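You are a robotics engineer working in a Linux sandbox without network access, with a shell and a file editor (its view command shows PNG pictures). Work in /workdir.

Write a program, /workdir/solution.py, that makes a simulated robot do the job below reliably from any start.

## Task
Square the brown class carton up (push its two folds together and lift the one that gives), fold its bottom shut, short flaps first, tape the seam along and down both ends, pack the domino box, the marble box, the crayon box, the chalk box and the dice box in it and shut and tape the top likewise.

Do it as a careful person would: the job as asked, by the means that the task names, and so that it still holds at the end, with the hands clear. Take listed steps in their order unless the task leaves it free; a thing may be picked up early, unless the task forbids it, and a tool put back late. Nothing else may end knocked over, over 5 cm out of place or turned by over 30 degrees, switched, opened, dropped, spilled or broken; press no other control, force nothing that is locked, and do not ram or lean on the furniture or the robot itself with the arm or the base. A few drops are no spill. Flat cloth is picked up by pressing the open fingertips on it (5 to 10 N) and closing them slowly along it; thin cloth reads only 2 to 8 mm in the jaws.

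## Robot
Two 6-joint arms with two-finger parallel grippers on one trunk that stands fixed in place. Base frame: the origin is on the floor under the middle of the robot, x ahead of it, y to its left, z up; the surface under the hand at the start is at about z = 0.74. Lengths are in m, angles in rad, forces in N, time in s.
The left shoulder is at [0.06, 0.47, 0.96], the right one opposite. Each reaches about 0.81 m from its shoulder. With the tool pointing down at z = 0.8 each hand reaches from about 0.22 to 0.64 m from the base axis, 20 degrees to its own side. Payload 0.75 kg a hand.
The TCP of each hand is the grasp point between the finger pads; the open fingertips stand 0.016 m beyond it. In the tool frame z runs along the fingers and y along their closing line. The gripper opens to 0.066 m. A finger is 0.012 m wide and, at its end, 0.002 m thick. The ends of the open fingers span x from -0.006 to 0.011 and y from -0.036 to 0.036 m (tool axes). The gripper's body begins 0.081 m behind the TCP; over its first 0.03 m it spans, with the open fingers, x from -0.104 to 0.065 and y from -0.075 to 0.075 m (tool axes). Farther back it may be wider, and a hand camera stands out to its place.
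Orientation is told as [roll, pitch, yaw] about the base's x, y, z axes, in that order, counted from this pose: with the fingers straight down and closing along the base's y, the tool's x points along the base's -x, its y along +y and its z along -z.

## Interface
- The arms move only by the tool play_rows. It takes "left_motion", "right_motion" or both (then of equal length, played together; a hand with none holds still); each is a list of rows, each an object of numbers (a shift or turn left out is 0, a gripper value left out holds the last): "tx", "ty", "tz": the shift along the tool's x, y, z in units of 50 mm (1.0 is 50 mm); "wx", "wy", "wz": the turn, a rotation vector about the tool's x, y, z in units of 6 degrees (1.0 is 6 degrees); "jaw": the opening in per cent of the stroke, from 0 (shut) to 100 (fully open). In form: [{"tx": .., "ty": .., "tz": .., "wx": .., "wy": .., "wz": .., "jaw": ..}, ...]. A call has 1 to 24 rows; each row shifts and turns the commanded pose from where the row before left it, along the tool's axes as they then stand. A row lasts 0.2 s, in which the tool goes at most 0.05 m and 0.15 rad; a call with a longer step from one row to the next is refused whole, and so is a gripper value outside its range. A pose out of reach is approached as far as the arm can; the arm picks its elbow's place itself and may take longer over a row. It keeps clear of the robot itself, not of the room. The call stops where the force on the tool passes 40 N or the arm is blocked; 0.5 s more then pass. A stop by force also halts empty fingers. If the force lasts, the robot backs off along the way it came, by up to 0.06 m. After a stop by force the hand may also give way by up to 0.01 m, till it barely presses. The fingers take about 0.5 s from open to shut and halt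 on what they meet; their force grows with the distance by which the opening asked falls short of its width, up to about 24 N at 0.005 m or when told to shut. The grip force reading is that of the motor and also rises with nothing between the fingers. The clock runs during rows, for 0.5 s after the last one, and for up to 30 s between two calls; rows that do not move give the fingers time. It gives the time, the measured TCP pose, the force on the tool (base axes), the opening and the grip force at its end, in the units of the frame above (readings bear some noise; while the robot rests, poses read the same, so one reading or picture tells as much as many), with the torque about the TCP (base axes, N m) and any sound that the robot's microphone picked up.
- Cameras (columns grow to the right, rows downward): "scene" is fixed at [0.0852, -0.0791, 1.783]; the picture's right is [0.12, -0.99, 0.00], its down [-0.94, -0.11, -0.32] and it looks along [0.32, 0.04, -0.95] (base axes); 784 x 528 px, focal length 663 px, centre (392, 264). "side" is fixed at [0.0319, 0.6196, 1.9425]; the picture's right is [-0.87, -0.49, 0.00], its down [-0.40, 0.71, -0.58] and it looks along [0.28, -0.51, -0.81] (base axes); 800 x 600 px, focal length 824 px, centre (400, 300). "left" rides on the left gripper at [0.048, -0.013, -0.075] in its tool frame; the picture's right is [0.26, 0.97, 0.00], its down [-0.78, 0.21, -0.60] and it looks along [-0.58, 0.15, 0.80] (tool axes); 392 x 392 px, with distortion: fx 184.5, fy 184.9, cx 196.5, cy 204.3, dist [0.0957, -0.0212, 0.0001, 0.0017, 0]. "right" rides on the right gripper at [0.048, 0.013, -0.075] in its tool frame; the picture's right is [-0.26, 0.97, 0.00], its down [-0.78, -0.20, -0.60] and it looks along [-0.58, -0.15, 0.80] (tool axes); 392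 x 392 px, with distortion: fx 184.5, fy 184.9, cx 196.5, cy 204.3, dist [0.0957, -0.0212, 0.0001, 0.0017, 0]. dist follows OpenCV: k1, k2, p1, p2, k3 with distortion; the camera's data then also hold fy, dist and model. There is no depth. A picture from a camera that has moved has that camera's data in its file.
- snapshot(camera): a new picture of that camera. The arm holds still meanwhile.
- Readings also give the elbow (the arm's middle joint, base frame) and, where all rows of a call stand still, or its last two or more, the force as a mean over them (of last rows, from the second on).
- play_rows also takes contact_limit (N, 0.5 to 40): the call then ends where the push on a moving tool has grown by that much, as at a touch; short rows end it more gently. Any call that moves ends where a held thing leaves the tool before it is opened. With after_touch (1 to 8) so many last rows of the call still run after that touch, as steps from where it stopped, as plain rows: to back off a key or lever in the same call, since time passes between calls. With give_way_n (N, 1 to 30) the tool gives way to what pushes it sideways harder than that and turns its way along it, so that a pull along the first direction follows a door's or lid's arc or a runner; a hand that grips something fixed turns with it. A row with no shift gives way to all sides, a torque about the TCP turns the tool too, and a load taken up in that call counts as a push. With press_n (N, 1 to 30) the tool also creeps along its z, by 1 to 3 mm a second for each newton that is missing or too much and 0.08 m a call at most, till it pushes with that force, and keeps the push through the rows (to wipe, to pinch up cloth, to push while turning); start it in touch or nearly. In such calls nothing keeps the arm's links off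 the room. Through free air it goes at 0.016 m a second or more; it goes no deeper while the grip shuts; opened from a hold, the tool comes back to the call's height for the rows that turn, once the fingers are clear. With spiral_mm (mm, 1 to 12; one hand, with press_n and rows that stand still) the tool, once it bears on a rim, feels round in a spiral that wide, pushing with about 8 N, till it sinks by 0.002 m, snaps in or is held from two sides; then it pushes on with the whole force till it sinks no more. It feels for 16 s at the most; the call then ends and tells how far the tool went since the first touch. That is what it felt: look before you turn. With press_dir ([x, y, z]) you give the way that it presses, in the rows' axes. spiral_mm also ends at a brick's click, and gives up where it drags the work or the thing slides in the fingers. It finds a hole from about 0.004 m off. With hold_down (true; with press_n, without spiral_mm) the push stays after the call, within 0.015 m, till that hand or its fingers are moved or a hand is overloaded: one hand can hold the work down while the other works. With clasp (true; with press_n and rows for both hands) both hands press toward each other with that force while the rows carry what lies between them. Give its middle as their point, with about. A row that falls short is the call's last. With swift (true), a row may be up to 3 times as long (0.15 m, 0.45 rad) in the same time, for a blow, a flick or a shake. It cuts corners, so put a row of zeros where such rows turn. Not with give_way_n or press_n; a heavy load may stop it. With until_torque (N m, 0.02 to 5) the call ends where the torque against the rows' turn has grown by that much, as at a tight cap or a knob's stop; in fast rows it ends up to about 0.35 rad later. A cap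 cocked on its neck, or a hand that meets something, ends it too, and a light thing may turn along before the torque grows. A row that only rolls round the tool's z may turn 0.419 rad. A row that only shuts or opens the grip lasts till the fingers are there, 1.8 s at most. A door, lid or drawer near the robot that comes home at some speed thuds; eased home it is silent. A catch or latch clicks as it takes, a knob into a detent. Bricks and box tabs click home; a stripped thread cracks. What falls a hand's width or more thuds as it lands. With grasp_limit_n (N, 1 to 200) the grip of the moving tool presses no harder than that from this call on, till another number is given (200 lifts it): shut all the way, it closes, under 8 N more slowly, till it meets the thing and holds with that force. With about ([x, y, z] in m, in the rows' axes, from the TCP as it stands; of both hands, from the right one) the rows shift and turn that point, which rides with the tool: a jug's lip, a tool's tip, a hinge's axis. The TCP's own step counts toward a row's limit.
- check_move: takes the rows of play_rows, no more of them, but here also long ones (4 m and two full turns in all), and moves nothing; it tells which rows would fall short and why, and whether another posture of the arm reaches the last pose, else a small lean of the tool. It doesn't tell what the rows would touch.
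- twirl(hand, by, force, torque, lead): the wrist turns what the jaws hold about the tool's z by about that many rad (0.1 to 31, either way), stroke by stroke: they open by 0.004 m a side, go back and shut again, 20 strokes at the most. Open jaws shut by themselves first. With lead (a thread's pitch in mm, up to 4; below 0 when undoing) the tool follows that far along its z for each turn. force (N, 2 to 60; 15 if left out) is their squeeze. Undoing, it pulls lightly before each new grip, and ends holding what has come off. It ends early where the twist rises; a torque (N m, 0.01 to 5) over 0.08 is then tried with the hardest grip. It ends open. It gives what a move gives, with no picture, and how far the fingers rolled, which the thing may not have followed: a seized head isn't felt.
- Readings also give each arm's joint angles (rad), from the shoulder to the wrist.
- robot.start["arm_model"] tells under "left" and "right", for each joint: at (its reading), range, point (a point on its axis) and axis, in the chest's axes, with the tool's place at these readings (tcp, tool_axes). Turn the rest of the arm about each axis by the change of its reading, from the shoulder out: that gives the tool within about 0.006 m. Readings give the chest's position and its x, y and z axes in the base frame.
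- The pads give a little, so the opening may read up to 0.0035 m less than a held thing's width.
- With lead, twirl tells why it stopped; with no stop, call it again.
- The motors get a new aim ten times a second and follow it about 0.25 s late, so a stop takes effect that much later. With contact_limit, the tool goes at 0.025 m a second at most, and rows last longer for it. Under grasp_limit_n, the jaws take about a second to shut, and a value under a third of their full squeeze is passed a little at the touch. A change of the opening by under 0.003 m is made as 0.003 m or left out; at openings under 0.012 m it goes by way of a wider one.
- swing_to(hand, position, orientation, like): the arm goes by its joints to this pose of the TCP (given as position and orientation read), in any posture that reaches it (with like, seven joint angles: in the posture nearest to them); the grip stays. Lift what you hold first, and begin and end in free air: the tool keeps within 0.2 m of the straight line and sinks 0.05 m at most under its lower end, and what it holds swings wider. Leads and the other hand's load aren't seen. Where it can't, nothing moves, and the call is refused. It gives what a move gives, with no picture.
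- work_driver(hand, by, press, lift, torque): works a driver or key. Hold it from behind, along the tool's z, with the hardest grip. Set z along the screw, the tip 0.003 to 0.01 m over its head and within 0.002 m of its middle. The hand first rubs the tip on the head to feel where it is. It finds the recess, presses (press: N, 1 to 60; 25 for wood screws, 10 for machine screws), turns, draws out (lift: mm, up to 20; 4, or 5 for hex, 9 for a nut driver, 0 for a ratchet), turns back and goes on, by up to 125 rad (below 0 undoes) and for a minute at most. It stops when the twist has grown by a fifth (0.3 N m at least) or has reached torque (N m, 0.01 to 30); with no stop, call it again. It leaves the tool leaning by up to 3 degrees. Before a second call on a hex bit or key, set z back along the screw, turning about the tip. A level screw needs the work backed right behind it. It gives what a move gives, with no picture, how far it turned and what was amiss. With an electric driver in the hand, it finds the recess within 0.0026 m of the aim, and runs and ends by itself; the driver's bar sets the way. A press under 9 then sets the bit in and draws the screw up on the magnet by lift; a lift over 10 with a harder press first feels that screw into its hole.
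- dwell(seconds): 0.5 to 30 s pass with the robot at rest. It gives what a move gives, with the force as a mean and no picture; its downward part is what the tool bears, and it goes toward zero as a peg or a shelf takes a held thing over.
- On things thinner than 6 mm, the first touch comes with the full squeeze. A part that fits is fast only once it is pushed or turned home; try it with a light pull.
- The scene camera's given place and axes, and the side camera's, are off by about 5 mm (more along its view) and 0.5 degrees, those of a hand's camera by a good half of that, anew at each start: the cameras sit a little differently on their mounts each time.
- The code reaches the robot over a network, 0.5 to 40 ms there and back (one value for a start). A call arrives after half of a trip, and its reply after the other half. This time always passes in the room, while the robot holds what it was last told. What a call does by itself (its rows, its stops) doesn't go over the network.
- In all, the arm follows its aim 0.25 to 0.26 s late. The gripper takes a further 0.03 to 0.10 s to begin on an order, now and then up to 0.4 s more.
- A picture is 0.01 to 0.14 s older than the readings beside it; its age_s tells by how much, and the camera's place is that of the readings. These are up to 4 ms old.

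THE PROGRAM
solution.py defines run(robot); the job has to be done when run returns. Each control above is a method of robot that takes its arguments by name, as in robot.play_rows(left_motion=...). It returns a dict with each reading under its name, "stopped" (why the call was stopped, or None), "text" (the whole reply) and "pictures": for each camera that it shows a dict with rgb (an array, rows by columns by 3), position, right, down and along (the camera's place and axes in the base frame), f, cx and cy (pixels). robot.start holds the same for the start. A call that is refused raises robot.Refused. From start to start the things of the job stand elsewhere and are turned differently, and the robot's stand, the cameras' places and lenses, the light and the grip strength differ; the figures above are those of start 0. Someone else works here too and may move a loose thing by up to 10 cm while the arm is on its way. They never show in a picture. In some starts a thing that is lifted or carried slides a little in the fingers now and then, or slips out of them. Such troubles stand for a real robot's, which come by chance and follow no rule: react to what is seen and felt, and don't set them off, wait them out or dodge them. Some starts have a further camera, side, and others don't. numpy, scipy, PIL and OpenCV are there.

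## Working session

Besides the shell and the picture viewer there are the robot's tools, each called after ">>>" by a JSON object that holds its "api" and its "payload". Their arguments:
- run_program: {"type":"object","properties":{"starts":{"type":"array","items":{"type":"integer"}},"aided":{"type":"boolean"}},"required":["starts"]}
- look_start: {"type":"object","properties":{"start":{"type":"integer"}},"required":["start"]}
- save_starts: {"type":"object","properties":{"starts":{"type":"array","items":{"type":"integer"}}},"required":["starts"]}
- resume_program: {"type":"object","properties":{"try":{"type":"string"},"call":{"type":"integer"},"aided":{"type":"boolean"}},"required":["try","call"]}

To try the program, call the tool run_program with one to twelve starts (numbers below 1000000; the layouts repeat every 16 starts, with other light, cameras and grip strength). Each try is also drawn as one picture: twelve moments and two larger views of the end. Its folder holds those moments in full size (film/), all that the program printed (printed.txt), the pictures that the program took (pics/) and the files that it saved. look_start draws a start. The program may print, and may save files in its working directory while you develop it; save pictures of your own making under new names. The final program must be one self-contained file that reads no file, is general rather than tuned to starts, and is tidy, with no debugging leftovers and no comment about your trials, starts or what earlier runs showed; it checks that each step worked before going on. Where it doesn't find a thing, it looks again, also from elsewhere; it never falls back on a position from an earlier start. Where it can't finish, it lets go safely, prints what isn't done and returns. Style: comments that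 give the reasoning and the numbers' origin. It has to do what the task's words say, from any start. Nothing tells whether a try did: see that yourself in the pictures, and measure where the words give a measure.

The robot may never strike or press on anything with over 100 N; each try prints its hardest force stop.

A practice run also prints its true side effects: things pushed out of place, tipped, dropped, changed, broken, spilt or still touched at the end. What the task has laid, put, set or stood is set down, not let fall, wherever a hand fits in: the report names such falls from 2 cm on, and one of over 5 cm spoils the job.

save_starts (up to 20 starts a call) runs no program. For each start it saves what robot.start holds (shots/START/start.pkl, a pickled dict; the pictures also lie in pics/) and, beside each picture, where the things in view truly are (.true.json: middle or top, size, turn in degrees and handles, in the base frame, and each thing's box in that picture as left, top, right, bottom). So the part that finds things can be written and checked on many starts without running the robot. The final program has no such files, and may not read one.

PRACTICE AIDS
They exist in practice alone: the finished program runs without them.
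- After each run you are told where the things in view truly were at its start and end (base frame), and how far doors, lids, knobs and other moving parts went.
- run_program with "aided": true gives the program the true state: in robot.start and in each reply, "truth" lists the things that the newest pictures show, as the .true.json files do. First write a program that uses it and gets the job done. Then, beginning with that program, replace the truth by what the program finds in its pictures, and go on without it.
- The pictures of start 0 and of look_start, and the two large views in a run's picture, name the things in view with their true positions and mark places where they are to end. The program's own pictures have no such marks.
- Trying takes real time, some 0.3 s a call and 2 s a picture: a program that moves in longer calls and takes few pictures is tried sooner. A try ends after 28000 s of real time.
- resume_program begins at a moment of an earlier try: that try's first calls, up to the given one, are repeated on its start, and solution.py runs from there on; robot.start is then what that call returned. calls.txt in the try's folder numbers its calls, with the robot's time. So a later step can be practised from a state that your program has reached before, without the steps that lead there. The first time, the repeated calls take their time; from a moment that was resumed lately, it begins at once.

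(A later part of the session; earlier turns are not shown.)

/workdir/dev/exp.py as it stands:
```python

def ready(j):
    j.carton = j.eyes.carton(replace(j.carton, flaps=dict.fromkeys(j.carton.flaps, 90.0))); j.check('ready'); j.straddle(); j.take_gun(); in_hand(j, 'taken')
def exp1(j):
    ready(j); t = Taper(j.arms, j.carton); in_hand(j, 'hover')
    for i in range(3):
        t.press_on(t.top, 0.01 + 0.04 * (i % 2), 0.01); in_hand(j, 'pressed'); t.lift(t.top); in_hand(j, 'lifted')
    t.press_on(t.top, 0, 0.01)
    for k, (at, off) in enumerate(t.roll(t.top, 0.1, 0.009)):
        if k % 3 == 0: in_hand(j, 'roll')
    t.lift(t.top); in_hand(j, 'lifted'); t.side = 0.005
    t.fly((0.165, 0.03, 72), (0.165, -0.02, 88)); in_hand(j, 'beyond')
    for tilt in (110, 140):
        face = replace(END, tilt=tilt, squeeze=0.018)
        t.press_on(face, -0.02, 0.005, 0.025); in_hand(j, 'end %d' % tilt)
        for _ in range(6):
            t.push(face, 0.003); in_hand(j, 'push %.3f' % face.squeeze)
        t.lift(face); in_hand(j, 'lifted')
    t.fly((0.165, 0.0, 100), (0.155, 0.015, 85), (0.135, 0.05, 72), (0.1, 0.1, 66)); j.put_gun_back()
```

```bash
cd /workdir; cat src/20_things.py src/30_poses.py; cat dev/tail.py
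```

```text
# ---------------------------------------------------------------- the things of the job
# The carton, between the middles of its walls; its flaps are a little shorter than half its width.
LENGTH, WIDTH, WALL, FLAP = 0.243, 0.174, 0.101, 0.083
RIM_ON_FLAPS = TABLE + FLAP + WALL + 0.003     # height of the upper hinges while it stands on its lower flaps
RIM_ON_BOTTOM = TABLE + WALL + 0.005           # and while it stands on its shut bottom
FLOOR = TABLE + 0.009                         # the shut bottom is two layers of card
ENDS, SIDES = ('left', 'right'), ('near', 'far')
# What shows of it as it lies flat (the short flaps, the long flaps, the walls): from and to along it, half depth, height at left.
FLAT_FACES = (-0.118, 0.051, 0.135, 0.008), (0.051, 0.289, 0.1375, 0.014), (-0.1215, 0.293, 0.05, 0.009)
BOXES = {'domino': (0.115, 0.05, 0.036), 'marble': (0.075, 0.054, 0.038), 'crayon': (0.095, 0.055, 0.028),
         'chalk': (0.088, 0.052, 0.026), 'dice': (0.07, 0.044, 0.032)}
BOARD = (0.24, 0.26, 0.009)


@dataclass
class Block:
    """Something that stands on the table; `top` is the middle of its top face."""
    top: np.ndarray
    yaw: float
    length: float
    width: float
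    height: float = 0.0

    def shape(self):
        return [cuboid(self.top - Z * self.height / 2, self.yaw, (self.length, self.width, self.height))]

    def footprint(self):
        return outline(self.shape()[0][[0, 2, 6, 4]], 5)

    def distance(self, points):
        local = (points - self.top) @ turn(Z, self.yaw)
        out = np.column_stack([np.abs(local[:, :2]) - (self.length / 2, self.width / 2), local[:, 2]])
        return (np.linalg.norm(np.maximum(out, 0), axis=1) + np.minimum(out.max(axis=1), 0)).min()


# The work stays between the deck that the arms stand on and the distance at which they no longer reach the table.
BOUNDS = {'deck': Block(np.array([0.0, 0.0, 0.835]), 0, 0.4, 2), 'beyond': Block(np.array([0.84, 0.0, 1.1]), 0, 0.4, 2)}


def outline(corners, count=10):
    """Points along the edges of a polygon."""
    corners = np.asarray(corners)
    return np.concatenate(np.linspace(corners, np.roll(corners, 1, axis=0), count, endpoint=False))


@dataclass
class Blank:
    """The carton as it lies: flat, or opened to a tube by `corner`. `middle` is the middle of the long wall on
    the table, u runs along that wall to the right fold, and `ahead` from the bottom flaps to the top flaps."""
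    middle: np.ndarray
    yaw: float
    corner: float = 0.0

    @property
    def u(self):
        return way(self.yaw)

    @property
    def ahead(self):
        return way(self.yaw + 90)

    def at(self, u, ahead=0.0, z=0.0):
        return self.middle + u * self.u + ahead * self.ahead + Z * (TABLE + z)

    def footprint(self):
        left, right, deep = -LENGTH / 2, LENGTH / 2 + WIDTH, WALL / 2 + FLAP
        return outline([self.at(left, -deep), self.at(right, -deep), self.at(right, deep), self.at(left, deep)], 16)

    def shape(self):
        if self.corner == 0:
            return [np.array([self.at(u, side * deep, z) for u, z in ((left, low), (right, 0.014)) for side in (-1, 1)])
                    for left, right, deep, low in FLAT_FACES]
        return [np.array([self.at(end * LENGTH / 2 + up * cos(self.corner), side * (WALL / 2 + FLAP + 0.002), 0.003 + up * sin(self.corner))
                          for end in (-1, 1) for up in (0, WIDTH) for side in (-1, 1)])]


@dataclass
class Carton:
    """The carton as it stands. u runs from its left end to its right end, n from its near side to its far side.
    `flaps` holds how far each upper flap leans in from upright."""
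    middle: np.ndarray
    yaw: float
    rim: float
    corner: float = 90.0
    flaps: dict = field(default_factory=lambda: dict.fromkeys(ENDS + SIDES, 0.0))

    @property
    def u(self):
        return way(self.yaw)

    @property
    def n(self):
        return way(self.yaw + 90)

    def at(self, u, n=0.0, z=0.0):
        return self.middle + u * self.u + n * self.n + Z * (self.rim + z)

    def hinge(self, wall):
        """The middle of a flap's hinge, the way out of the carton there and the hinge's direction."""
        across, sign = way(self.yaw + self.corner), 1 if wall in ('right', 'far') else -1
        if wall in ENDS:      # the short flaps hang a card's thickness lower, to go under the long ones
            return self.at(sign * LENGTH / 2, z=-0.004), sign * np.cross(across, Z), across
        return self.at(0) + sign * WIDTH / 2 * across, sign * self.n, self.u

    def on_flap(self, wall, angle, radius, along=0.0, off=0.0):
        """A point of a flap bent in by `angle`, lifted off its outer face by `off`."""
        hinge, out, axis = self.hinge(wall)
        return hinge + along * axis + radius * (Z * cos(angle) - out * sin(angle)) + off * (out * cos(angle) + Z * sin(angle))

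    def corners(self):
        across = WIDTH / 2 * way(self.yaw + self.corner)
        return np.array([self.at(u * LENGTH / 2) + n * across for u, n in ((-1, -1), (1, -1), (1, 1), (-1, 1))])

    def edge(self, wall, radius):
        """The line across an upper flap at this distance from its hinge."""
        half = (WIDTH if wall in ENDS else LENGTH) / 2 - 0.003
        return self.on_flap(wall, self.flaps[wall], radius) + np.outer((-half, half), self.hinge(wall)[2])

    def shape(self):
        """Each wall down to the table, the upper flaps, and the bottom once that is shut."""
        upper = self.corners()
        lower = upper + Z * (TABLE - self.rim)
        walls = [np.array([upper[i], upper[i - 1], lower[i], lower[i - 1]]) for i in range(4)]
        flaps = [np.vstack([self.edge(wall, 0), self.edge(wall, FLAP)]) for wall in self.flaps]
        return walls + flaps + [lower] * (self.rim < RIM_ON_FLAPS - 0.04)

    def pose(self):
        return self.at(0, z=-WALL / 2), turn(Z, self.yaw)

    def edge_toward(self, direction, height):
        """The upright edge that lies most nearly this way, in the axes of the pose."""
        local = direction @ turn(Z, self.yaw)
        return np.array([np.copysign(LENGTH / 2, local[0]), np.copysign(WIDTH / 2, local[1]), height])

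    def footprint(self):
        return outline(self.corners() + Z * (TABLE - self.rim))

    def block(self):
        """The room that it takes with its flaps up and spread."""
        return Block(self.at(0, z=FLAP), self.yaw, LENGTH + 0.02, WIDTH + 0.05)

    def holds(self, place):
        return all(np.abs((place - self.middle) @ turn(Z, self.yaw))[:2] < (LENGTH / 2, WIDTH / 2))

    def toward(self, goal, part):
        def mix(a, b):
            return a + part * (b - a)
        return Carton(mix(self.middle, goal.middle), mix(self.yaw, goal.yaw), mix(self.rim, goal.rim),
                      mix(self.corner, goal.corner), {wall: mix(self.flaps[wall], goal.flaps[wall]) for wall in goal.flaps})

    def nearby(self, reach=0.06, swing=20):
        """This carton at places around its own, the nearest first."""
        shifts, turns = np.arange(-reach, reach + 0.001, 0.01), np.arange(-swing, swing + 1, 5)
        grid = sorted(itertools.product(shifts, shifts, turns), key=lambda g: np.hypot(g[0], g[1]) + abs(g[2]) / 500)
        return (replace(self, middle=self.middle + (x, y, 0), yaw=self.yaw + yaw) for x, y, yaw in grid)


def half_turned(carton):
    """The same shut carton with its ends' names swapped."""
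    return replace(carton, yaw=carton.yaw - 180)


# The tape gun in its own axes (along the handle to the head, to the reel's side, across), from its roller's middle.
GUN_HANDLE, GUN_REEL = np.array([-0.235, 0.034, 0.0]), np.array([-0.106, 0.058, 0.0])
GUN_THICK, REEL_RADIUS, ROLLER_RADIUS = 0.058, 0.053, 0.013
# The hand takes the handle close behind the reel, leaning back so that its body clears the reel.
GUN_GRIP, GUN_GRIP_AXES = GUN_HANDLE + (0.038, 0.0, -0.01), frame(lean(-X, 46), X)


@dataclass
class Gun:
    """The tape gun as it lies on its side."""
    handle: np.ndarray
    yaw: float

    def pose(self):
        return self.handle - turn(Z, self.yaw) @ GUN_HANDLE, turn(Z, self.yaw)

    def shape(self):
        """Its blue parts: the handle and the reel's hub."""
        roller, axes = self.pose()
        hub = roller + axes @ GUN_REEL + Z * 0.027
        return [cuboid(self.handle + 0.005 * axes[:, 0], self.yaw, (0.13, 0.022, 0.028)), hub + 0.037 * CIRCLE]

    def blocks(self):
        roller, axes = self.pose()
        top = Z * GUN_THICK / 2
        return {'gun': Block(roller + axes @ (-0.145, 0.02, 0) + top, self.yaw, 0.31, 0.05, GUN_THICK),
                'reel': Block(roller + axes @ GUN_REEL + top, self.yaw, 2 * REEL_RADIUS, 2 * REEL_RADIUS, GUN_THICK)}


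def holding(gun_pose):
    """The pose of the hand that holds the gun in this pose."""
    return gun_pose[0] + gun_pose[1] @ GUN_GRIP, gun_pose[1] @ GUN_GRIP_AXES


def held(hand_pose):
    """The pose of the gun that the hand holds in this pose."""
    axes = hand_pose[1] @ GUN_GRIP_AXES.T
    return hand_pose[0] - axes @ GUN_GRIP, axes


# ---------------------------------------------------------------- where the hands go
PARKED = {'left': (np.array([0.22, 0.55, 1.12]), TOOL_DOWN), 'right': (np.array([0.22, -0.62, 1.12]), TOOL_DOWN)}
ROOM = 0.025         # room that is enough, in reach and around things: more than the arms' and cameras' errors
FINGER = STROKE / 2


def roomiest(options, room, what, enough=ROOM, least=0.0):
    """The first option that leaves enough room, or else the one that leaves most."""
    best, most = None, least
    for option in options:
        found = room(option, most)
        if found >= enough:
            return option
        if found > most:
            best, most = option, found
    if best is None:
        raise Snag(f'there is no room to {what}')
    return best


def least_of(rooms, floor):
    """The least of some rooms, which are worked out only while the result can still beat `floor`."""
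    least = np.inf
    for room in rooms:
        least = min(least, room)
        if least <= floor:
            break
    return least


def stop_pose(blank, ahead, corner=0):
    """Shut fingers on the table at the left fold. As the wall there rises they climb it and lean back, so that
    the hand clears both the wall and the goods behind it."""
    climb = np.clip((corner - 30) / 35, 0, 1)
    z = 0.055 * climb
    point = blank.at(-LENGTH / 2 - 0.012 + z * cos(corner) / sin(max(corner, 30)), ahead, z)
    return tip_at(point, frame(lean(-blank.u, 20 + 28 * climb), -blank.ahead))


def lifter_pose(blank, corner, radius=WIDTH):
    """Open fingers side by side at the right fold, which rises on an arc as the carton opens to `corner`."""
    point = blank.at(LENGTH / 2 + radius * cos(corner) + 0.018, z=radius * sin(corner))
    return tip_at(point, frame(lean(blank.u, 15), blank.u))


def pinch_pose(carton, side, along, tilt, angle):
    """Fingers astride a long flap that stands at `angle`, the hand tilted in its plane toward the right end."""
    point = carton.on_flap(side, angle, FLAP - 0.02, along)
    up = unit(point - carton.on_flap(side, angle, 0, along))
    return point, frame(-up * cos(tilt) - carton.u * sin(tilt), -carton.u)


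def haul_poses(carton):
    """Each hand holds a long flap toward its own shoulder. The left one has to lean, and stays 2 cm over the short flap."""
    return {'left': pinch_pose(carton, 'far', -0.06, -42, carton.flaps['far']),
            'right': pinch_pose(carton, 'near', 0.085, 5, carton.flaps['near'])}


def end_pusher_pose(carton, end, angle):
    """The fingertips of the hand of that end behind its short flap."""
    body = lean(-carton.u, 40) if end == 'left' else lean(carton.u, 5)
    return tip_at(carton.on_flap(end, angle, 0.062, off=0.007), frame(body, -carton.u))


def span_pose(carton, z):
    """Open fingers that hold both short flaps down, leaning out of the way of the far flap and the left hand."""
    axes = frame(-Z - 0.4 * carton.u + 0.27 * carton.n, -carton.n)
    return tip_at(carton.at(-0.052, -0.005, z), axes, FINGER * np.sign(axes[:, 1] @ -carton.u))


def folder_pose(carton, angle):
    """The left hand's hold on the far flap, tilted so far that the hand passes the left end as it folds the flap."""
    return pinch_pose(carton, 'far', -0.095, -62, angle)


def side_pusher_pose(carton, angle):
    """One open finger behind the near flap; the other passes over it and comes down on the far flap."""
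    axes = turn(carton.u, 25 * np.clip(1 - angle / 85, 0, 1)) @ frame(lean(carton.u, 10), -carton.u)
    # While the flap is upright the push is level and tends to shove the carton, so it acts near the free edge.
    radius = np.interp(angle, (0, 35, 85), (0.066, 0.074, WIDTH / 2 - FINGER + 0.002))
    return tip_at(carton.on_flap('near', angle, radius, 0.015, 0.004), axes, FINGER * np.sign(axes[:, 1] @ -carton.n))


def straddle_pose(carton):
    """One finger on each long flap, with the seam between them, at the left end and leaning away from the gun."""
    return tip_at(carton.at(-0.09, z=0.001), frame(lean(-carton.u, 45), -carton.u))


def anchor_pose(carton, angle=90, radius=0.025, along=-0.025):
    """Shut fingers on the far flap, leaning away from the seam so that the other hand or the gun passes."""
    out = unit(carton.n - 0.7 * carton.u)
    return tip_at(carton.on_flap('far', angle, radius, along, 0.001), frame(lean(out, 48), carton.n))


def box_grip(box, toward, pitch, camera, tilt=0):
    """Fingers across a box, their tips 19 mm under its top. The hand leans by `pitch` toward one end (1 or -1),
    which leaves the box level, and by `tilt` to the side. `camera` is 1 with the camera toward that end, or else -1."""
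    along = toward * way(box.yaw)
    return tip_at(box.top - 0.019 * Z, turn(along, tilt) @ frame(lean(along, pitch), camera * along))


# Toward which end and which side of the carton each box goes. Boxes of like height lie side by side, so that the
# finger between them clears the first one's edge. There is no room left on the floor for the dice box.
SLOTS = {'domino': (-1, -1), 'marble': (-1, 1), 'crayon': (1, 1), 'chalk': (1, -1), 'dice': (1, 1)}
PACKING_PITCH = 16      # the hand leans away from the carton's end by this, for its camera to pass the short flap


def slot(carton, name):
    """A box in its place in the carton: 12 mm from the end wall, or on the crayon box."""
    (end, side), (length, width, height) = SLOTS[name], BOXES[name]
    u, n, floor = LENGTH / 2 - 0.014 - length / 2, 0.018 + width / 2, FLOOR
    if name == 'dice':
        u, n, floor = 0.052, 0.018 + BOXES['crayon'][1] / 2, FLOOR + BOXES['crayon'][2]
    return Block(carton.at(end * u, side * n, floor + height - carton.rim), carton.yaw, length, width, height)


def stowing(carton, name):
    """The hand's way from above the flaps to a box's place. Its fingers widen to 0.15 m, so that it can be upright only
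    in the middle of the carton: as it sinks and moves out to the wall, it rolls about the box's inner lower edge."""
    (end, side), box = SLOTS[name], slot(carton, name)
    point, axes = box_grip(box, -end, PACKING_PITCH, -1)
    edge, poses = box.top - box.height * Z - side * box.width / 2 * carton.n, []
    for height, tilt, inward in (0.215, 2, 1), (0.11, 4, 0.8), (0.07, 12, 0.4), (0.045, 18, 0.12), (0, 21, 0):
        roll = turn(carton.u, side * tilt * (0.75 if name == 'dice' else 1))
        away = inward * (0.3 * level(carton.middle - box.top) + 0.7 * (carton.middle - box.top) @ carton.n * carton.n)
        poses.append((edge + roll @ (point - edge) + away + Z * max(0, FLOOR + height - edge[2], 0.4 * height), roll @ axes))
    return poses


@dataclass
class Clasp:
    """Open fingers round an upright edge of the carton, which centres itself between them; on a flat wall they would
    slip. `edge` is the place held, in the carton's own axes. The hand's body stands up from the level by `pitch`, with
    the camera above (1) or below (-1), and turns toward its own shoulder by up to `give`."""
    hand: str
    edge: np.ndarray
    pitch: float
    camera: int
    give: float = 0.0

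    @property
    def out(self):
        return unit(level(self.edge))

    def pose(self, box, squeeze):
        middle, axes = box
        split = unit(np.sign(level(self.edge)))
        skew = np.clip(0.4 * near_angle(bearing(SHOULDER[self.hand] - middle - axes @ self.edge) - bearing(axes @ split), 0), -self.give, self.give)
        out = turn(Z, skew) @ split
        # As the carton rolls over, the pitch goes through zero, so that the hand's body is the upper part again.
        side, pitch = turn(out, -skew) @ Z, self.pitch * axes[2, 2]
        # The fingertips span a right angle, so their middle is half the opening from the edge (less their own width).
        tips = self.edge - turn(Z, -skew) @ split * (FINGER - 0.006) - self.out * squeeze
        point, tool = tip_at(tips, frame(-out * cos(pitch) - side * sin(pitch), self.camera * side))
        return middle + axes @ point, axes @ tool


def gun_pose(carton, place, tilt):
    """The gun upright with its roller at place = (u, n, z), the handle raised by `tilt` from the left end."""
    along = carton.u * cos(tilt) - Z * sin(tilt)
    return carton.at(*place), np.column_stack([along, np.cross(-carton.n, along), -carton.n])


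# ================================================================ development only
import os, pickle, time, traceback
np.set_printoptions(precision=3, suppress=True, linewidth=200)
LOG = open('log.txt', 'w', buffering=1)
COUNT = [0]; RAW = open('raw.pkl', 'wb')
def fmt(a):
    if isinstance(a, (float, np.floating)): return '%.3f' % a
    if isinstance(a, Carton): return 'C(%.3f,%.3f y%.1f c%.0f %s)' % (*a.middle[:2], a.yaw, a.corner, ' '.join('%s%.0f' % (k[0].upper(), v) for k, v in a.flaps.items()))
    if isinstance(a, Clasp): return 'K(%s p%d g%d c%d)' % (a.out[:2].round(), a.pitch, a.give, a.camera)
    if isinstance(a, dict): return fmt(tuple(a.values()))
    if isinstance(a, Blank): return 'B(%.3f,%.3f y%.1f c%.0f)' % (*a.middle[:2], a.yaw, a.corner)
    if isinstance(a, tuple): return '(' + ' '.join(map(fmt, a)) + ')'
    return str(a)
def note(*a): print(COUNT[0], *map(fmt, a), file=LOG)
_call = Arms.call
def call(self, name, **k):
    try: reply = _call(self, name, **k)
    finally: COUNT[0] += 1
    if name == 'snapshot':
        LASTSHOT[0] = reply; os.makedirs('shots', exist_ok=True); p = reply['pictures'][k['camera']]
        cv2.imwrite('shots/%04d_%s.jpg' % (COUNT[0], k['camera']), p['rgb'][..., ::-1], [cv2.IMWRITE_JPEG_QUALITY, 97])
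        pickle.dump(dict(picture={a: b for a, b in p.items() if a != 'rgb'}, truth=reply.get('truth'), joints={h: self.joints(h) for h in HANDS}, offsets=self.offsets), open('shots/%04d.pkl' % COUNT[0], 'wb'))
    for l in reply['text'].split('\n'):
        if not l.startswith(('left_', 'right_', 'chest', 'time_s', 'taken', 'left joints allow', 'right joints allow', 'stops so far')) and l: note('  !!', l[:200])
    return reply
Arms.call = call
_follow = Arms.follow
def follow(self, paths, *a, **k):
    try: _follow(self, paths, *a, **k)
    finally:
        pickle.dump(dict(call=COUNT[0], sent=dict(self.sent), offsets=self.offsets, reply={k: v for k, v in self.reply.items() if k.startswith(('left_', 'right_'))}), RAW); RAW.flush()
        for h in paths:
            p = self.pose(h); note('    ~', h[0], 't=%.1f' % self.reply['time_s'], 'at', p[0], 'miss', ((paths[h][-1][0] - p[0]) * 1000).round().astype(int), 'rot', Rotation.from_matrix(paths[h][-1][1] @ p[1].T).as_rotvec(degrees=True).round().astype(int),
                 'bias', (self.bias[h][0] * 1000).round().astype(int), 'F', self.force(h).round().astype(int), 'w %.4f' % self.width(h), 'q', self.joints(h).round(1))
Arms.follow = follow
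Job.note = staticmethod(note)

class Truth:
    "what the truth lists of the newest pictures say"
    def __init__(s, arms): s.arms = arms; s.all = {}; s.take(arms.reply)
    def take(s, r):
        new = {t['name'].replace('brown class carton ', ''): t for t in r.get('truth') or []}; s.all.update(new); return new
    def look(s, cams=('scene', 'side', 'right', 'left'), tag=None):
        T = {}; pics = {}
        for c in cams:
            if c != cams[0] and len(cams) > 1 and (tag in ('blank', 'goods') or sum('flap' in k for k in T) >= 5 and any('wall' in k for k in T)): break
            try: r = s.arms.call('snapshot', camera=c)
            except Snag: continue
            T.update(s.take(r)); pics[c] = r['pictures'][c]
        if False:
            os.makedirs('looks', exist_ok=True)
            pickle.dump(dict(truth=T, pictures={k: {a: b for a, b in p.items() if a != 'rgb'} for k, p in pics.items()}, call=COUNT[0], tag=tag,
                             poses={h: s.arms.pose(h) for h in HANDS}, widths={h: s.arms.width(h) for h in HANDS}), open('looks/%d.pkl' % COUNT[0], 'wb'))
        return T
    @staticmethod
    def walls(T):
        "centre of each wall and the carton's own axes u (left->right wall) and a (to the top flaps)"
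        W = {}; u = a = d = None
        for w in ('front', 'back', 'left', 'right'):
            for e, sg in (('bottom', 1), ('top', -1)):
                t = T.get(f'{w} {e} flap')
                if t:
                    ax = np.array(t['axis'])
                    if w == 'front': u = -sg * ax
                    if w == 'back': u = sg * ax
                    if w == 'left': d = sg * ax
                    if w == 'right': d = -sg * ax
            t = T.get(w + ' wall')
            if t: a = -np.array(t['axis'])
        if a is None and u is not None and d is not None: a = unit(np.cross(d, u))
        if a is None: return None
        for w in ('front', 'back', 'left', 'right'):
            for e, sg in (('bottom', 1), ('top', -1)):
                t = T.get(f'{w} {e} flap')
                if t: W[w] = np.array(t['pivot']) + sg * a * (0.0505 if w in ('front', 'back') else 0.047)
            t = T.get(w + ' wall')
            if t: W[w] = np.array(t['centre'])
        th = [t['now'] if w != 'back' else 180 - t['now'] for w in ('left', 'right', 'back') for t in [T.get(w + ' wall')] if t]
        th = np.mean(th) if th else np.degrees(np.arccos(np.clip(unit(u) @ unit(d), -1, 1)))
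        if 'left' in W and 'right' in W: u = W['right'] - W['left']
        if u is None: u = turn(a, th) @ d
        u = unit(u); d = turn(a, -th) @ u
        off = dict(front=-WIDTH / 2 * d, back=WIDTH / 2 * d, left=-LENGTH / 2 * u, right=LENGTH / 2 * u)
        return np.mean([W[w] - off[w] for w in W], axis=0), u, d, a, th
    def state(s, T, guess=None):
        got = s.walls(T)
        if got is None:
            t, i = T.get('brown class carton'), T.get('inside')
            if not t and not i: return None
            u = way((t or i)['yaw']); th = getattr(guess, 'corner', 90.0)
            if (t['tilt'] < 45) if t else isinstance(guess, Blank):
                return Blank(level(t['centre'] if t else np.array(i['top']) + 0.0445 * np.cross(Z, u)), bearing(u), th)
            if not t or guess is None: return None
            if u @ way(-45) < 0: u = -u
            d = turn(Z, th) @ u; m = min((level(t['centre']) + k * WIDTH / 2 * d for k in (1, -1)), key=lambda m: np.linalg.norm(m - guess.middle))
            return Carton(m, bearing(u), t['centre'][2] + WALL / 2, th + 0.001, dict.fromkeys(ENDS + SIDES, np.nan))
        m, u, d, a, th = got
        if abs(a[2]) < 0.7: return Blank(level(m - WIDTH / 2 * d), bearing(u), th)
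        e = 'bottom' if a[2] < 0 else 'top'; names = dict(left='left', right='right', near='front', far='back')
        if np.cross(u, d)[2] < 0: d = -d; th = 180 - th; names.update(near='back', far='front')
        if u @ way(-45) < 0: u = -u; names = dict(left='right', right='left', near=names['far'], far=names['near'])
        return Carton(level(m), bearing(u), m[2] + WALL / 2, th, {k: T.get(f'{w} {e} flap', {}).get('now', np.nan) for k, w in names.items()})

def trail(e): return ' < '.join('%s:%d' % (f.name, f.lineno) for f in traceback.extract_tb(e.__traceback__)[::-1] if f.name not in ('follow', 'play', 'go', 'persist'))
def check(self, tag):
    if os.environ.get('DRY'): return
    T = TRUTH[0].look(('scene',), tag=tag); a = self.arms
    try: c = TRUTH[0].state(T, self.carton or self.blank)
    except Exception: c = None
    note('==', tag, 't=%.0f' % a.reply['time_s'], c,
         *['%s miss %s F %s w %.4f' % (h[0], (a.missing(h) * 1000).round().astype(int), a.force(h).round().astype(int), a.width(h)) for h in HANDS if np.linalg.norm(a.aim[h][0] - PARKED[h][0]) > 0.02])
Job.check = check
_fits = Eyes.fits
def fits(self, views, thing, share):
    got = _fits(self, views, thing, share); T = TRUTH[0].take(LASTSHOT[0]) if LASTSHOT[0] else {}
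    try: c = TRUTH[0].walls(T) and TRUTH[0].state(T, thing)
    except Exception: c = None
    if c and type(c) is type(thing): note('      truth', c, 'err', ((thing.middle - c.middle)[:2] * 1000).round(), '%.1f' % near_angle(thing.yaw - c.yaw, 0, 180))
    return got
Eyes.fits = fits
LASTSHOT = [None]
TRUTH = [None]

def run(robot):
    job = Job(robot); TRUTH[0] = Truth(job.arms); first = 0
    def state():
        return dict(job={k: (type(v).__name__, v) for k, v in vars(job).items() if k not in ('arms', 'eyes')}, arms={k: v for k, v in vars(job.arms).items() if k not in ('robot', 'reply')},
                    eyes={k: v for k, v in vars(job.eyes).items() if k not in ('arms', 'things', 'latest')}, reply={k: v for k, v in job.arms.reply.items() if k != 'pictures'}, count=COUNT[0], all=TRUTH[0].all)
    class P(pickle.Pickler):
        def persistent_id(s, o): return (type(o).__name__, vars(o)) if type(o).__name__ in ('Block', 'Blank', 'Carton', 'Gun', 'Camera') else None
    class U(pickle.Unpickler):
        def persistent_load(s, p): o = object.__new__(globals()[p[0]]); vars(o).update(p[1]); return o
    if RESUME:
        first = RESUME[1]; d = U(open('/workdir/runs/%s/state/%d.pkl' % RESUME, 'rb')).load()
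        vars(job).update({k: v[1] for k, v in d['job'].items()}); vars(job.arms).update(d['arms']); vars(job.eyes).update(d['eyes']); job.eyes.things = job.things; job.arms.reply = d['reply'] if 'left_position' not in robot.start else robot.start; job.arms.aim.update({h: PARKED[h] for h in HANDS if np.allclose(job.arms.aim[h][0], PARKED[h][0])}); COUNT[0] = d['count']; TRUTH[0].all = d['all']
    os.makedirs('state', exist_ok=True)
    for i, step in list(enumerate([(s, eval('lambda: '+s,dict(globals(),j=job))) for s in STEPS.split(';')] if STEPS else job.steps()))[0 if STEPS else first:LAST]:
        P(open('state/%d.pkl' % i, 'wb')).dump(state()); note('#### step', i, step[0], 't=%.0f' % job.arms.reply['time_s']); t0 = time.process_time()
        try: job.persist(*step)
        except Exception as e:
            note('FAILED', repr(e), ' < '.join('%s:%d' % (f.name, f.lineno) for f in traceback.extract_tb(e.__traceback__)[::-1])); print('failed', i, repr(e)); return
    P(open('state/%d.pkl' % (i + 1), 'wb')).dump(state()); note('#### end', i + 1)


def true_gun(g, guess):
    "axes of the gun from its centre, handle, yaw and tilt"
    e = np.array(g['centre']) - np.array(g['handles'][0])
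    def res(v):
        A = Rotation.from_rotvec(v).as_matrix() @ guess
        return np.r_[(A @ (0.0934, 0.017, 0) - e) / 0.0005, (np.degrees(np.arccos(A[2, 2])) - g['tilt']) / 0.3, near_angle(bearing(A[:, 0]) - g['yaw'], 0) / 0.3 * 0.3, v / 0.3]
    s = least_squares(res, np.zeros(3)); A = Rotation.from_rotvec(s.x).as_matrix() @ guess
    return np.array(g['handles'][0]) - A @ GUN_HANDLE, A, np.degrees(guess.T @ s.x).round(1), s.cost

def true_roller(taper):
    T = TRUTH[0].look(['side'], tag=None); g = T.get('blue tape gun')
    if not g or not g.get('handles'): T = TRUTH[0].look(['scene']); g = T.get('blue tape gun')
    if not g or not g.get('handles'): return 'unseen'
    c = TRUTH[0].state(T, taper.carton) or taper.carton; A = turn(Z, c.yaw)
    p, R, off, cost = true_gun(g, held(taper.arms.pose('right'))[1]); R = A.T @ R
    return 'true %s tilt %.0f twist/swivel/rock %s axis %s cost %.1f' % ((p - c.at(0)) @ A, np.degrees(np.arctan2(-R[2, 0], R[0, 0])), off, R[:, 2].round(2), cost)



def in_hand(j, tag, cam='right'):
    "the gun's true pose against the one reckoned from the joints, and its roller on the carton"
    T = TRUTH[0].look([cam]); g = T.get('blue tape gun')
    if not g or not g.get('handles'): return note('GUN', tag, 'unseen')
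    a = j.arms; p0, R0 = held(a.pose('right')); p, R, off, cost = true_gun(g, R0); c = j.carton; A = turn(Z, c.yaw)
    note('GUN', tag, 'twist/swivel/pry', off, 'grip', ((p + R @ GUN_GRIP - p0 - R0 @ GUN_GRIP) @ R0 * 1000).round(), 'true', ((p - c.at(0)) @ A * 1000).round(), 'read', ((p0 - c.at(0)) @ A * 1000).round(),
         'axis', (A.T @ R[:, 2]).round(2), 'F', (a.force('right') @ A).round(1), 'w %.1f' % (1000 * a.width('right')), 'ff %.0f' % a.reply['right_finger_force'], a.sounds)
```

```bash
cd /workdir; cat dev/build.py dev/lg.sh; python3 dev/build.py 096_start0 7 -l 13
```

```text
# build.py [run step] [-l last] : src/*.py + dev/tail.py -> solution.py ; prints the call to resume from
import sys,glob,re
a=sys.argv[1:]; last=None
if '-l' in a: i=a.index('-l'); last=int(a[i+1]); del a[i:i+2]
res=None; steps=None
if '-s' in a: i=a.index('-s'); steps=a[i+1]; del a[i:i+2]
if a:
    run=sorted(glob.glob('/workdir/runs/'+a[0]+'*'))[-1].split('/')[-1]; res=(run,int(a[1]))
    for l in open(f'/workdir/runs/{run}/log.txt'):
        if re.match(r'\d+ #### (step|end) %s\b'%a[1],l): print('resume',run,'call',l.split()[0])
s=''.join(open(f).read() for f in sorted(glob.glob('/workdir/src/*.py')))+open('/workdir/dev/tail.py').read()+(open('/workdir/dev/exp.py').read() if steps else '')+f'\nRESUME={res!r}\nLAST={last!r}\nSTEPS={steps!r}\n'
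open('/workdir/solution.py','w').write(s); compile(s,'solution.py','exec')
#!/bin/bash
# lg.sh [n runs] : the logs of the newest runs
for d in $(ls -d /workdir/runs/* | tail -${1:-1}); do echo "--- $(basename $d)"; grep -v -E "${2:- push |    ~}" $d/log.txt | cut -c1-220 | tail -${3:-60}; done
resume 096_start0 call 597
```

>>> {"api": "resume_program", "payload": {"try": "096_start0", "call": 597, "aided": true}}

```text
start 0: the program ran to its end; ended at 1753 s after 457 calls; force stops 0; side effects: none; picture: runs/098_start0/film.png
truly, at the start (base frame, m): brown class carton middle [0.387, -0.092, 0.742], turned -76.0 degrees; domino box middle [0.543, 0.148, 0.767], turned 0.0 degrees; brown class carton inside top [0.344, -0.103, 0.828], turned -76.0 degrees; marble box middle [0.41, 0.13, 0.768], turned -7.0 degrees; crayon box middle [0.422, 0.299, 0.763], turned -5.0 degrees; chalk box middle [0.549, 0.248, 0.762], turned 2.0 degrees; dice box middle [0.419, 0.213, 0.765], turned -1.0 degrees; brown class carton left bottom flap middle [0.292, -0.079, 0.749], turned to 0.0 degrees (shut 90.0, open 0.0); brown class carton front bottom flap middle [0.296, -0.114, 0.742], turned to 0.0 degrees (shut 90.0, open 0.0); brown class carton left wall middle [0.379, -0.058, 0.749], turned to 2.0 degrees (shut 90.0, open 0.0); goods board middle [0.485, 0.211, 0.744], turned -93.0 degrees; brown class carton back bottom flap middle [0.337, -0.279, 0.752], turned to 0.0 degrees (shut 90.0, open 0.0); brown class carton back wall middle [0.428, -0.257, 0.752], turned to 178.0 degrees (shut 90.0, open 0.0); brown class carton left top flap middle [0.466, -0.036, 0.749], turned to 0.0 degrees (shut 90.0, open 0.0); brown class carton front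 top flap middle [0.479, -0.07, 0.742], turned to 0.0 degrees (shut 90.0, open 0.0); brown class carton back top flap middle [0.519, -0.234, 0.752], turned to 0.0 degrees (shut 90.0, open 0.0)
truly, at the end (base frame, m): brown class carton middle [0.309, -0.226, 0.793], turned 139.0 degrees; domino box middle [0.322, -0.12, 0.765], turned -43.0 degrees; brown class carton inside top [0.366, -0.161, 0.748], turned 139.0 degrees; marble box middle [0.345, -0.067, 0.766], turned 137.0 degrees; crayon box middle [0.435, -0.163, 0.761], turned 139.0 degrees; chalk box middle [0.384, -0.231, 0.76], turned 140.0 degrees; dice box middle [0.432, -0.162, 0.791], turned 138.0 degrees; blue tape gun middle [0.455, -0.548, 0.769], turned 11.0 degrees
truly, parts that move: brown class carton left bottom flap turns from 90 (shut) to 0 (open) degrees: 0 at the start, -7.3 to 126 on the way, 89.7 at the end; brown class carton front bottom flap turns from 90 (shut) to 0 (open) degrees: 0 at the start, -27.6 to 90.3 on the way, 89.9 at the end; brown class carton left wall turns from 90 (shut) to 0 (open) degrees: 2 at the start, 2 to 135 on the way, 91.8 at the end; brown class carton back bottom flap turns from 90 (shut) to 0 (open) degrees: 0 at the start, -28.4 to 90.3 on the way, 89.9 at the end; brown class carton back wall turns from 90 (shut) to 0 (open) degrees: 178 at the start, 45 to 178 on the way, 88.2 at the end; brown class carton left top flap turns from 90 (shut) to 0 (open) degrees: 0 at the start, -0.8 to 0.1 on the way, -0.6 at the end; brown class carton front top flap turns from 90 (shut) to 0 (open) degrees: 0 at the start, -27.6 to 22.3 on the way, -8.1 at the end; brown class carton back top flap turns from 90 (shut) to 0 (open) degrees: 0 at the start,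 -28.6 to 17.4 on the way, -11.8 at the end
Trying to pack the marble box: the marble box has met something on its way in.
Trying to pack the crayon box: the crayon box has met something on its way in.
```

```bash
cd /workdir; dev/lg.sh 1 "    ~|carry" 130 | cut -c1-190
```

```text
--- 098_start0
665 bench C(0.375,-0.165 y-42.0 c90 L0 R0 N0 F0) 0.034
665 room 0.034 0.008
665 box domino [ 0.554  0.145 -0.5  ] 0.214
665 box marble [0.424 0.14  5.   ] 0.292
665 box crayon [  0.434   0.299 174.5  ] 0.457
665 box chalk [0.562 0.247 2.   ] 0.381
665 box dice [  0.43    0.213 177.5  ] 0.385
665 hand over domino (-1 25 -1 0) 0.043 [0.295 0.115 0.776] 60 0.021
670 box domino [ 0.552  0.146 -1.   ] 0.281
673 at box [ 0.001 -0.001 -0.   ] [-1.6  1.6  0. ]
691 box domino [ 0.3    0.117 61.   ] 0.323
694 at box [ 0.001 -0.001  0.001] [-2.3 -5.2  1. ]
701 stow [ 0.001  0.    -0.012] [-0.2  0.4 -0.2]
702 stow [ 0.003  0.002 -0.007] [-1.3 -1.7 -1.6]
703 stow [ 0.    -0.    -0.009] [-3.  -1.7 -0.9]
704 stow [ 0.001  0.001 -0.008] [-2.  -1.9 -1.1]
709 box domino [  0.306  -0.167 -41.875] 0.188
709 packed [ 0.001 -0.005  0.   ]
711 fit C(0.375,-0.165 y-41.9 c90 L1 R-2 N-11 F-12) 0.868 0.055
711 #### step 9 pack the marble box t=1145
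711 bench C(0.375,-0.165 y-42.0 c90 L0 R0 N0 F0) 0.034
711 room 0.034 0.008
711 box marble [ 0.367  0.073 56.5  ] 0.231
711 box crayon [  0.434   0.299 174.5  ] 0.457
711 box chalk [0.561 0.246 0.   ] 0.376
711 box dice [  0.431   0.214 178.   ] 0.398
711 hand over marble (1 25 -1 0) 0.042 [0.295 0.115 0.778] 60 0.022
715 box marble [ 0.361  0.068 59.   ] 0.421
719 at box [-0.     0.001  0.002] [-2.   2.8  1.2]
735 box marble [ 0.301  0.121 60.   ] 0.373
742 at box [-0.002 -0.001 -0.003] [-1.8 -5.2  0.6]
749 stow [ 0.002 -0.001 -0.012] [0.8 0.1 0. ]
750 stow [-0.     0.    -0.012] [ 0.7  1.1 -0.2]
751 stow [-0.    -0.001 -0.013] [0.2 0.  0.2]
751 SNAG pack the marble box the marble box has met something on its way in stow:2000 < pack:2022
752 == snag t=1211 C(0.368,-0.162 y-41.5 c88 L1 Rnan N-10 F-11) r miss [  0  -1 -13] F [0 0 0] w 0.0536
770 fit C(0.382,-0.158 y-41.9 c90 L0 R-2 N-11 F-12) 0.864 0.057
770 bench C(0.375,-0.165 y-42.0 c90 L0 R0 N0 F0) 0.034
770 room 0.041 0.008
770 box marble [ 0.295  0.118 62.5  ] 0.234
770 box crayon [  0.434   0.299 174.   ] 0.450
770 box chalk [0.562 0.247 1.   ] 0.376
770 box dice [  0.43    0.213 178.5  ] 0.395
770 hand over marble (1 25 -1 0) 0.047 [0.295 0.115 0.778] 60 0.022
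774 box marble [ 0.294  0.117 60.5  ] 0.362
777 at box [ 0.001 -0.     0.001] [-1.8  1.4  1.2]
793 box marble [ 0.299  0.117 60.5  ] 0.362
797 at box [ 0.001 -0.001 -0.   ] [-1.3 -5.1  1.1]
804 stow [ 0.001  0.001 -0.011] [ 0.2 -0.3 -0.3]
805 stow [ 0.   -0.   -0.01] [ 0.9 -0.1 -0.7]
806 stow [ 0.    -0.001 -0.01 ] [ 0.7 -0.4 -0.8]
807 stow [-0.   -0.   -0.01] [ 0.6  1.  -1.1]
812 box marble [  0.362  -0.075 154.   ] 0.310
812 packed [-0.     0.003  0.   ]
814 fit C(0.384,-0.158 y-42.0 c90 L-0 R-2 N-12 F-11) 0.815 0.060
814 #### step 10 pack the crayon box t=1322
814 bench C(0.375,-0.165 y-42.0 c90 L0 R0 N0 F0) 0.034
814 room 0.043 0.008
814 box crayon [  0.434   0.3   174.5  ] 0.457
814 box chalk [0.561 0.246 1.   ] 0.375
814 box dice [  0.429   0.213 179.   ] 0.400
814 hand over crayon (-1 25 -1 0) 0.029 [0.28  0.13  0.768] 90 0.019
818 box crayon [ 0.429  0.297 -6.   ] 0.428
821 at box [0.    0.001 0.   ] [0.2 0.3 2. ]
838 box crayon [ 0.282  0.135 90.   ] 0.423
845 at box [-0.001 -0.001 -0.001] [-3.6 -6.1  0.9]
852 stow [ 0.001 -0.003 -0.012] [0.8 0.5 0.1]
853 stow [-0.001  0.    -0.012] [ 1.4  0.5 -0.4]
853 SNAG pack the crayon box the crayon box has met something on its way in stow:2000 < pack:2022
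854 == snag t=1388 C(0.377,-0.155 y-41.0 c88 Lnan R-0 N-10 F-10) r miss [ -1   0 -12] F [1 0 0] w 0.0543
857   !! the right forearm leant on something, up to 7 N
858   !! the right forearm leant on something, up to 9 N
865   !! heard: thud
872 fit C(0.352,-0.202 y-85.2 c90 L-3 R-2 N8 F-12) 0.833 0.042
872 fetch C(0.380,-0.170 y-45.0 c90 L-3 R-2 N8 F-12) 0.031
886 fit C(0.397,-0.174 y-53.2 c90 L-2 R-2 N10 F-12) 0.848 0.046
891 bench C(0.375,-0.165 y-42.0 c90 L0 R0 N0 F0) 0.034
896 == spread t=1463 C(0.365,-0.162 y-40.5 c88 L-2 R-1 N-28 F-28) l miss [ 8  4 -8] F [ 0 -2 -2] w 0.0032 r miss [ 1 -2 -1] F [4 2 3] w 0.0029
904 fit C(0.375,-0.165 y-41.8 c90 L-2 R-2 N-10 F-12) 0.846 0.056
904 bench C(0.375,-0.165 y-42.0 c90 L0 R0 N0 F0) 0.034
904 room 0.034 0.008
904 box crayon [ 0.282  0.134 91.   ] 0.418
904 box chalk [0.562 0.247 0.   ] 0.378
904 box dice [  0.43    0.212 178.   ] 0.394
904 hand over crayon (-1 25 1 0) 0.022 [0.28  0.13  0.768] 90 0.019
909 box crayon [ 0.281  0.134 89.5  ] 0.563
912 at box [ 0.    -0.001  0.001] [ 0.7 -0.4  1.6]
930 box crayon [ 0.28   0.134 90.5  ] 0.411
937 at box [-0.001 -0.    -0.003] [-2.  -5.7  0.8]
944 stow [ 0.001 -0.001 -0.011] [ 1.5  0.5 -0.1]
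945 stow [-0.    -0.    -0.012] [ 0.2 -0.1 -0.3]
946 stow [ 0.001 -0.    -0.011] [0.2 0.6 0.3]
947 stow [-0.001 -0.001 -0.011] [ 0.8  1.  -0.4]
952 box crayon [  0.443  -0.166 -41.75 ] 0.451
952 packed [-0.008 -0.001  0.   ]
955 fit C(0.375,-0.164 y-41.9 c90 L-2 R-2 N-10 F-12) 0.745 0.063
955 #### step 11 pack the chalk box t=1566
955 bench C(0.375,-0.165 y-42.0 c90 L0 R0 N0 F0) 0.034
955 room 0.034 0.008
955 box chalk [0.562 0.247 0.5  ] 0.378
955 box dice [  0.43    0.213 178.5  ] 0.394
955 hand over chalk (-1 25 -1 0) 0.039 [0.28  0.13  0.766] 90 0.019
960 box chalk [0.56  0.245 1.   ] 0.410
964 at box [-0.001  0.001  0.   ] [ 0.1 -0.3  0.3]
982 box chalk [ 0.283  0.136 90.   ] 0.418
985 at box [ 0.001 -0.     0.001] [-2.1 -5.6  0.5]
992 stow [ 0.002 -0.001 -0.012] [ 0.6 -0.2  0.2]
993 stow [ 0.002  0.003 -0.007] [-1.3 -1.9 -1.6]
994 stow [ 0.    -0.001 -0.006] [-1.7 -2.7 -0.3]
995 stow [ 0.    -0.    -0.007] [-1.8 -2.1 -1. ]
1000 box chalk [  0.391  -0.236 139.   ] 0.369
1000 packed [-0.004  0.002  0.   ]
1003 fit C(0.375,-0.165 y-41.6 c90 L-2 R-2 N-10 F-12) 0.648 0.078
1003 #### step 12 pack the dice box t=1662
1003 bench C(0.375,-0.165 y-42.0 c90 L0 R0 N0 F0) 0.034
1003 room 0.035 0.008
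1003 box dice [  0.43    0.212 179.   ] 0.396
1003 hand over dice (1 25 -1 0) 0.040 [0.295 0.115 0.772] 60 0.022
1008 box dice [  0.428   0.211 178.   ] 0.429
1011 at box [-0.    -0.001  0.001] [-1.   0.2  1.2]
1030 box dice [ 0.299  0.116 59.5  ] 0.451
1037 at box [ 0.001 -0.002 -0.002] [-0.7 -5.2  1.3]
1043 stow [ 0.001 -0.002 -0.011] [0.4 0.7 0.5]
1044 stow [ 0.    -0.002 -0.01 ] [ 0.8 -0.4 -0.2]
1045 stow [ 0.001  0.    -0.01 ] [-0.4  0.5 -0.4]
1046 stow [-0.002  0.001 -0.011] [0.5 0.9 0.5]
1051 box dice [  0.446  -0.161 -40.625] 0.378
1051 packed [-0.001  0.005 -0.028]
1054 fit C(0.375,-0.165 y-42.1 c90 L-2 R-2 N-10 F-12) 0.645 0.083
1054 #### end 13
```

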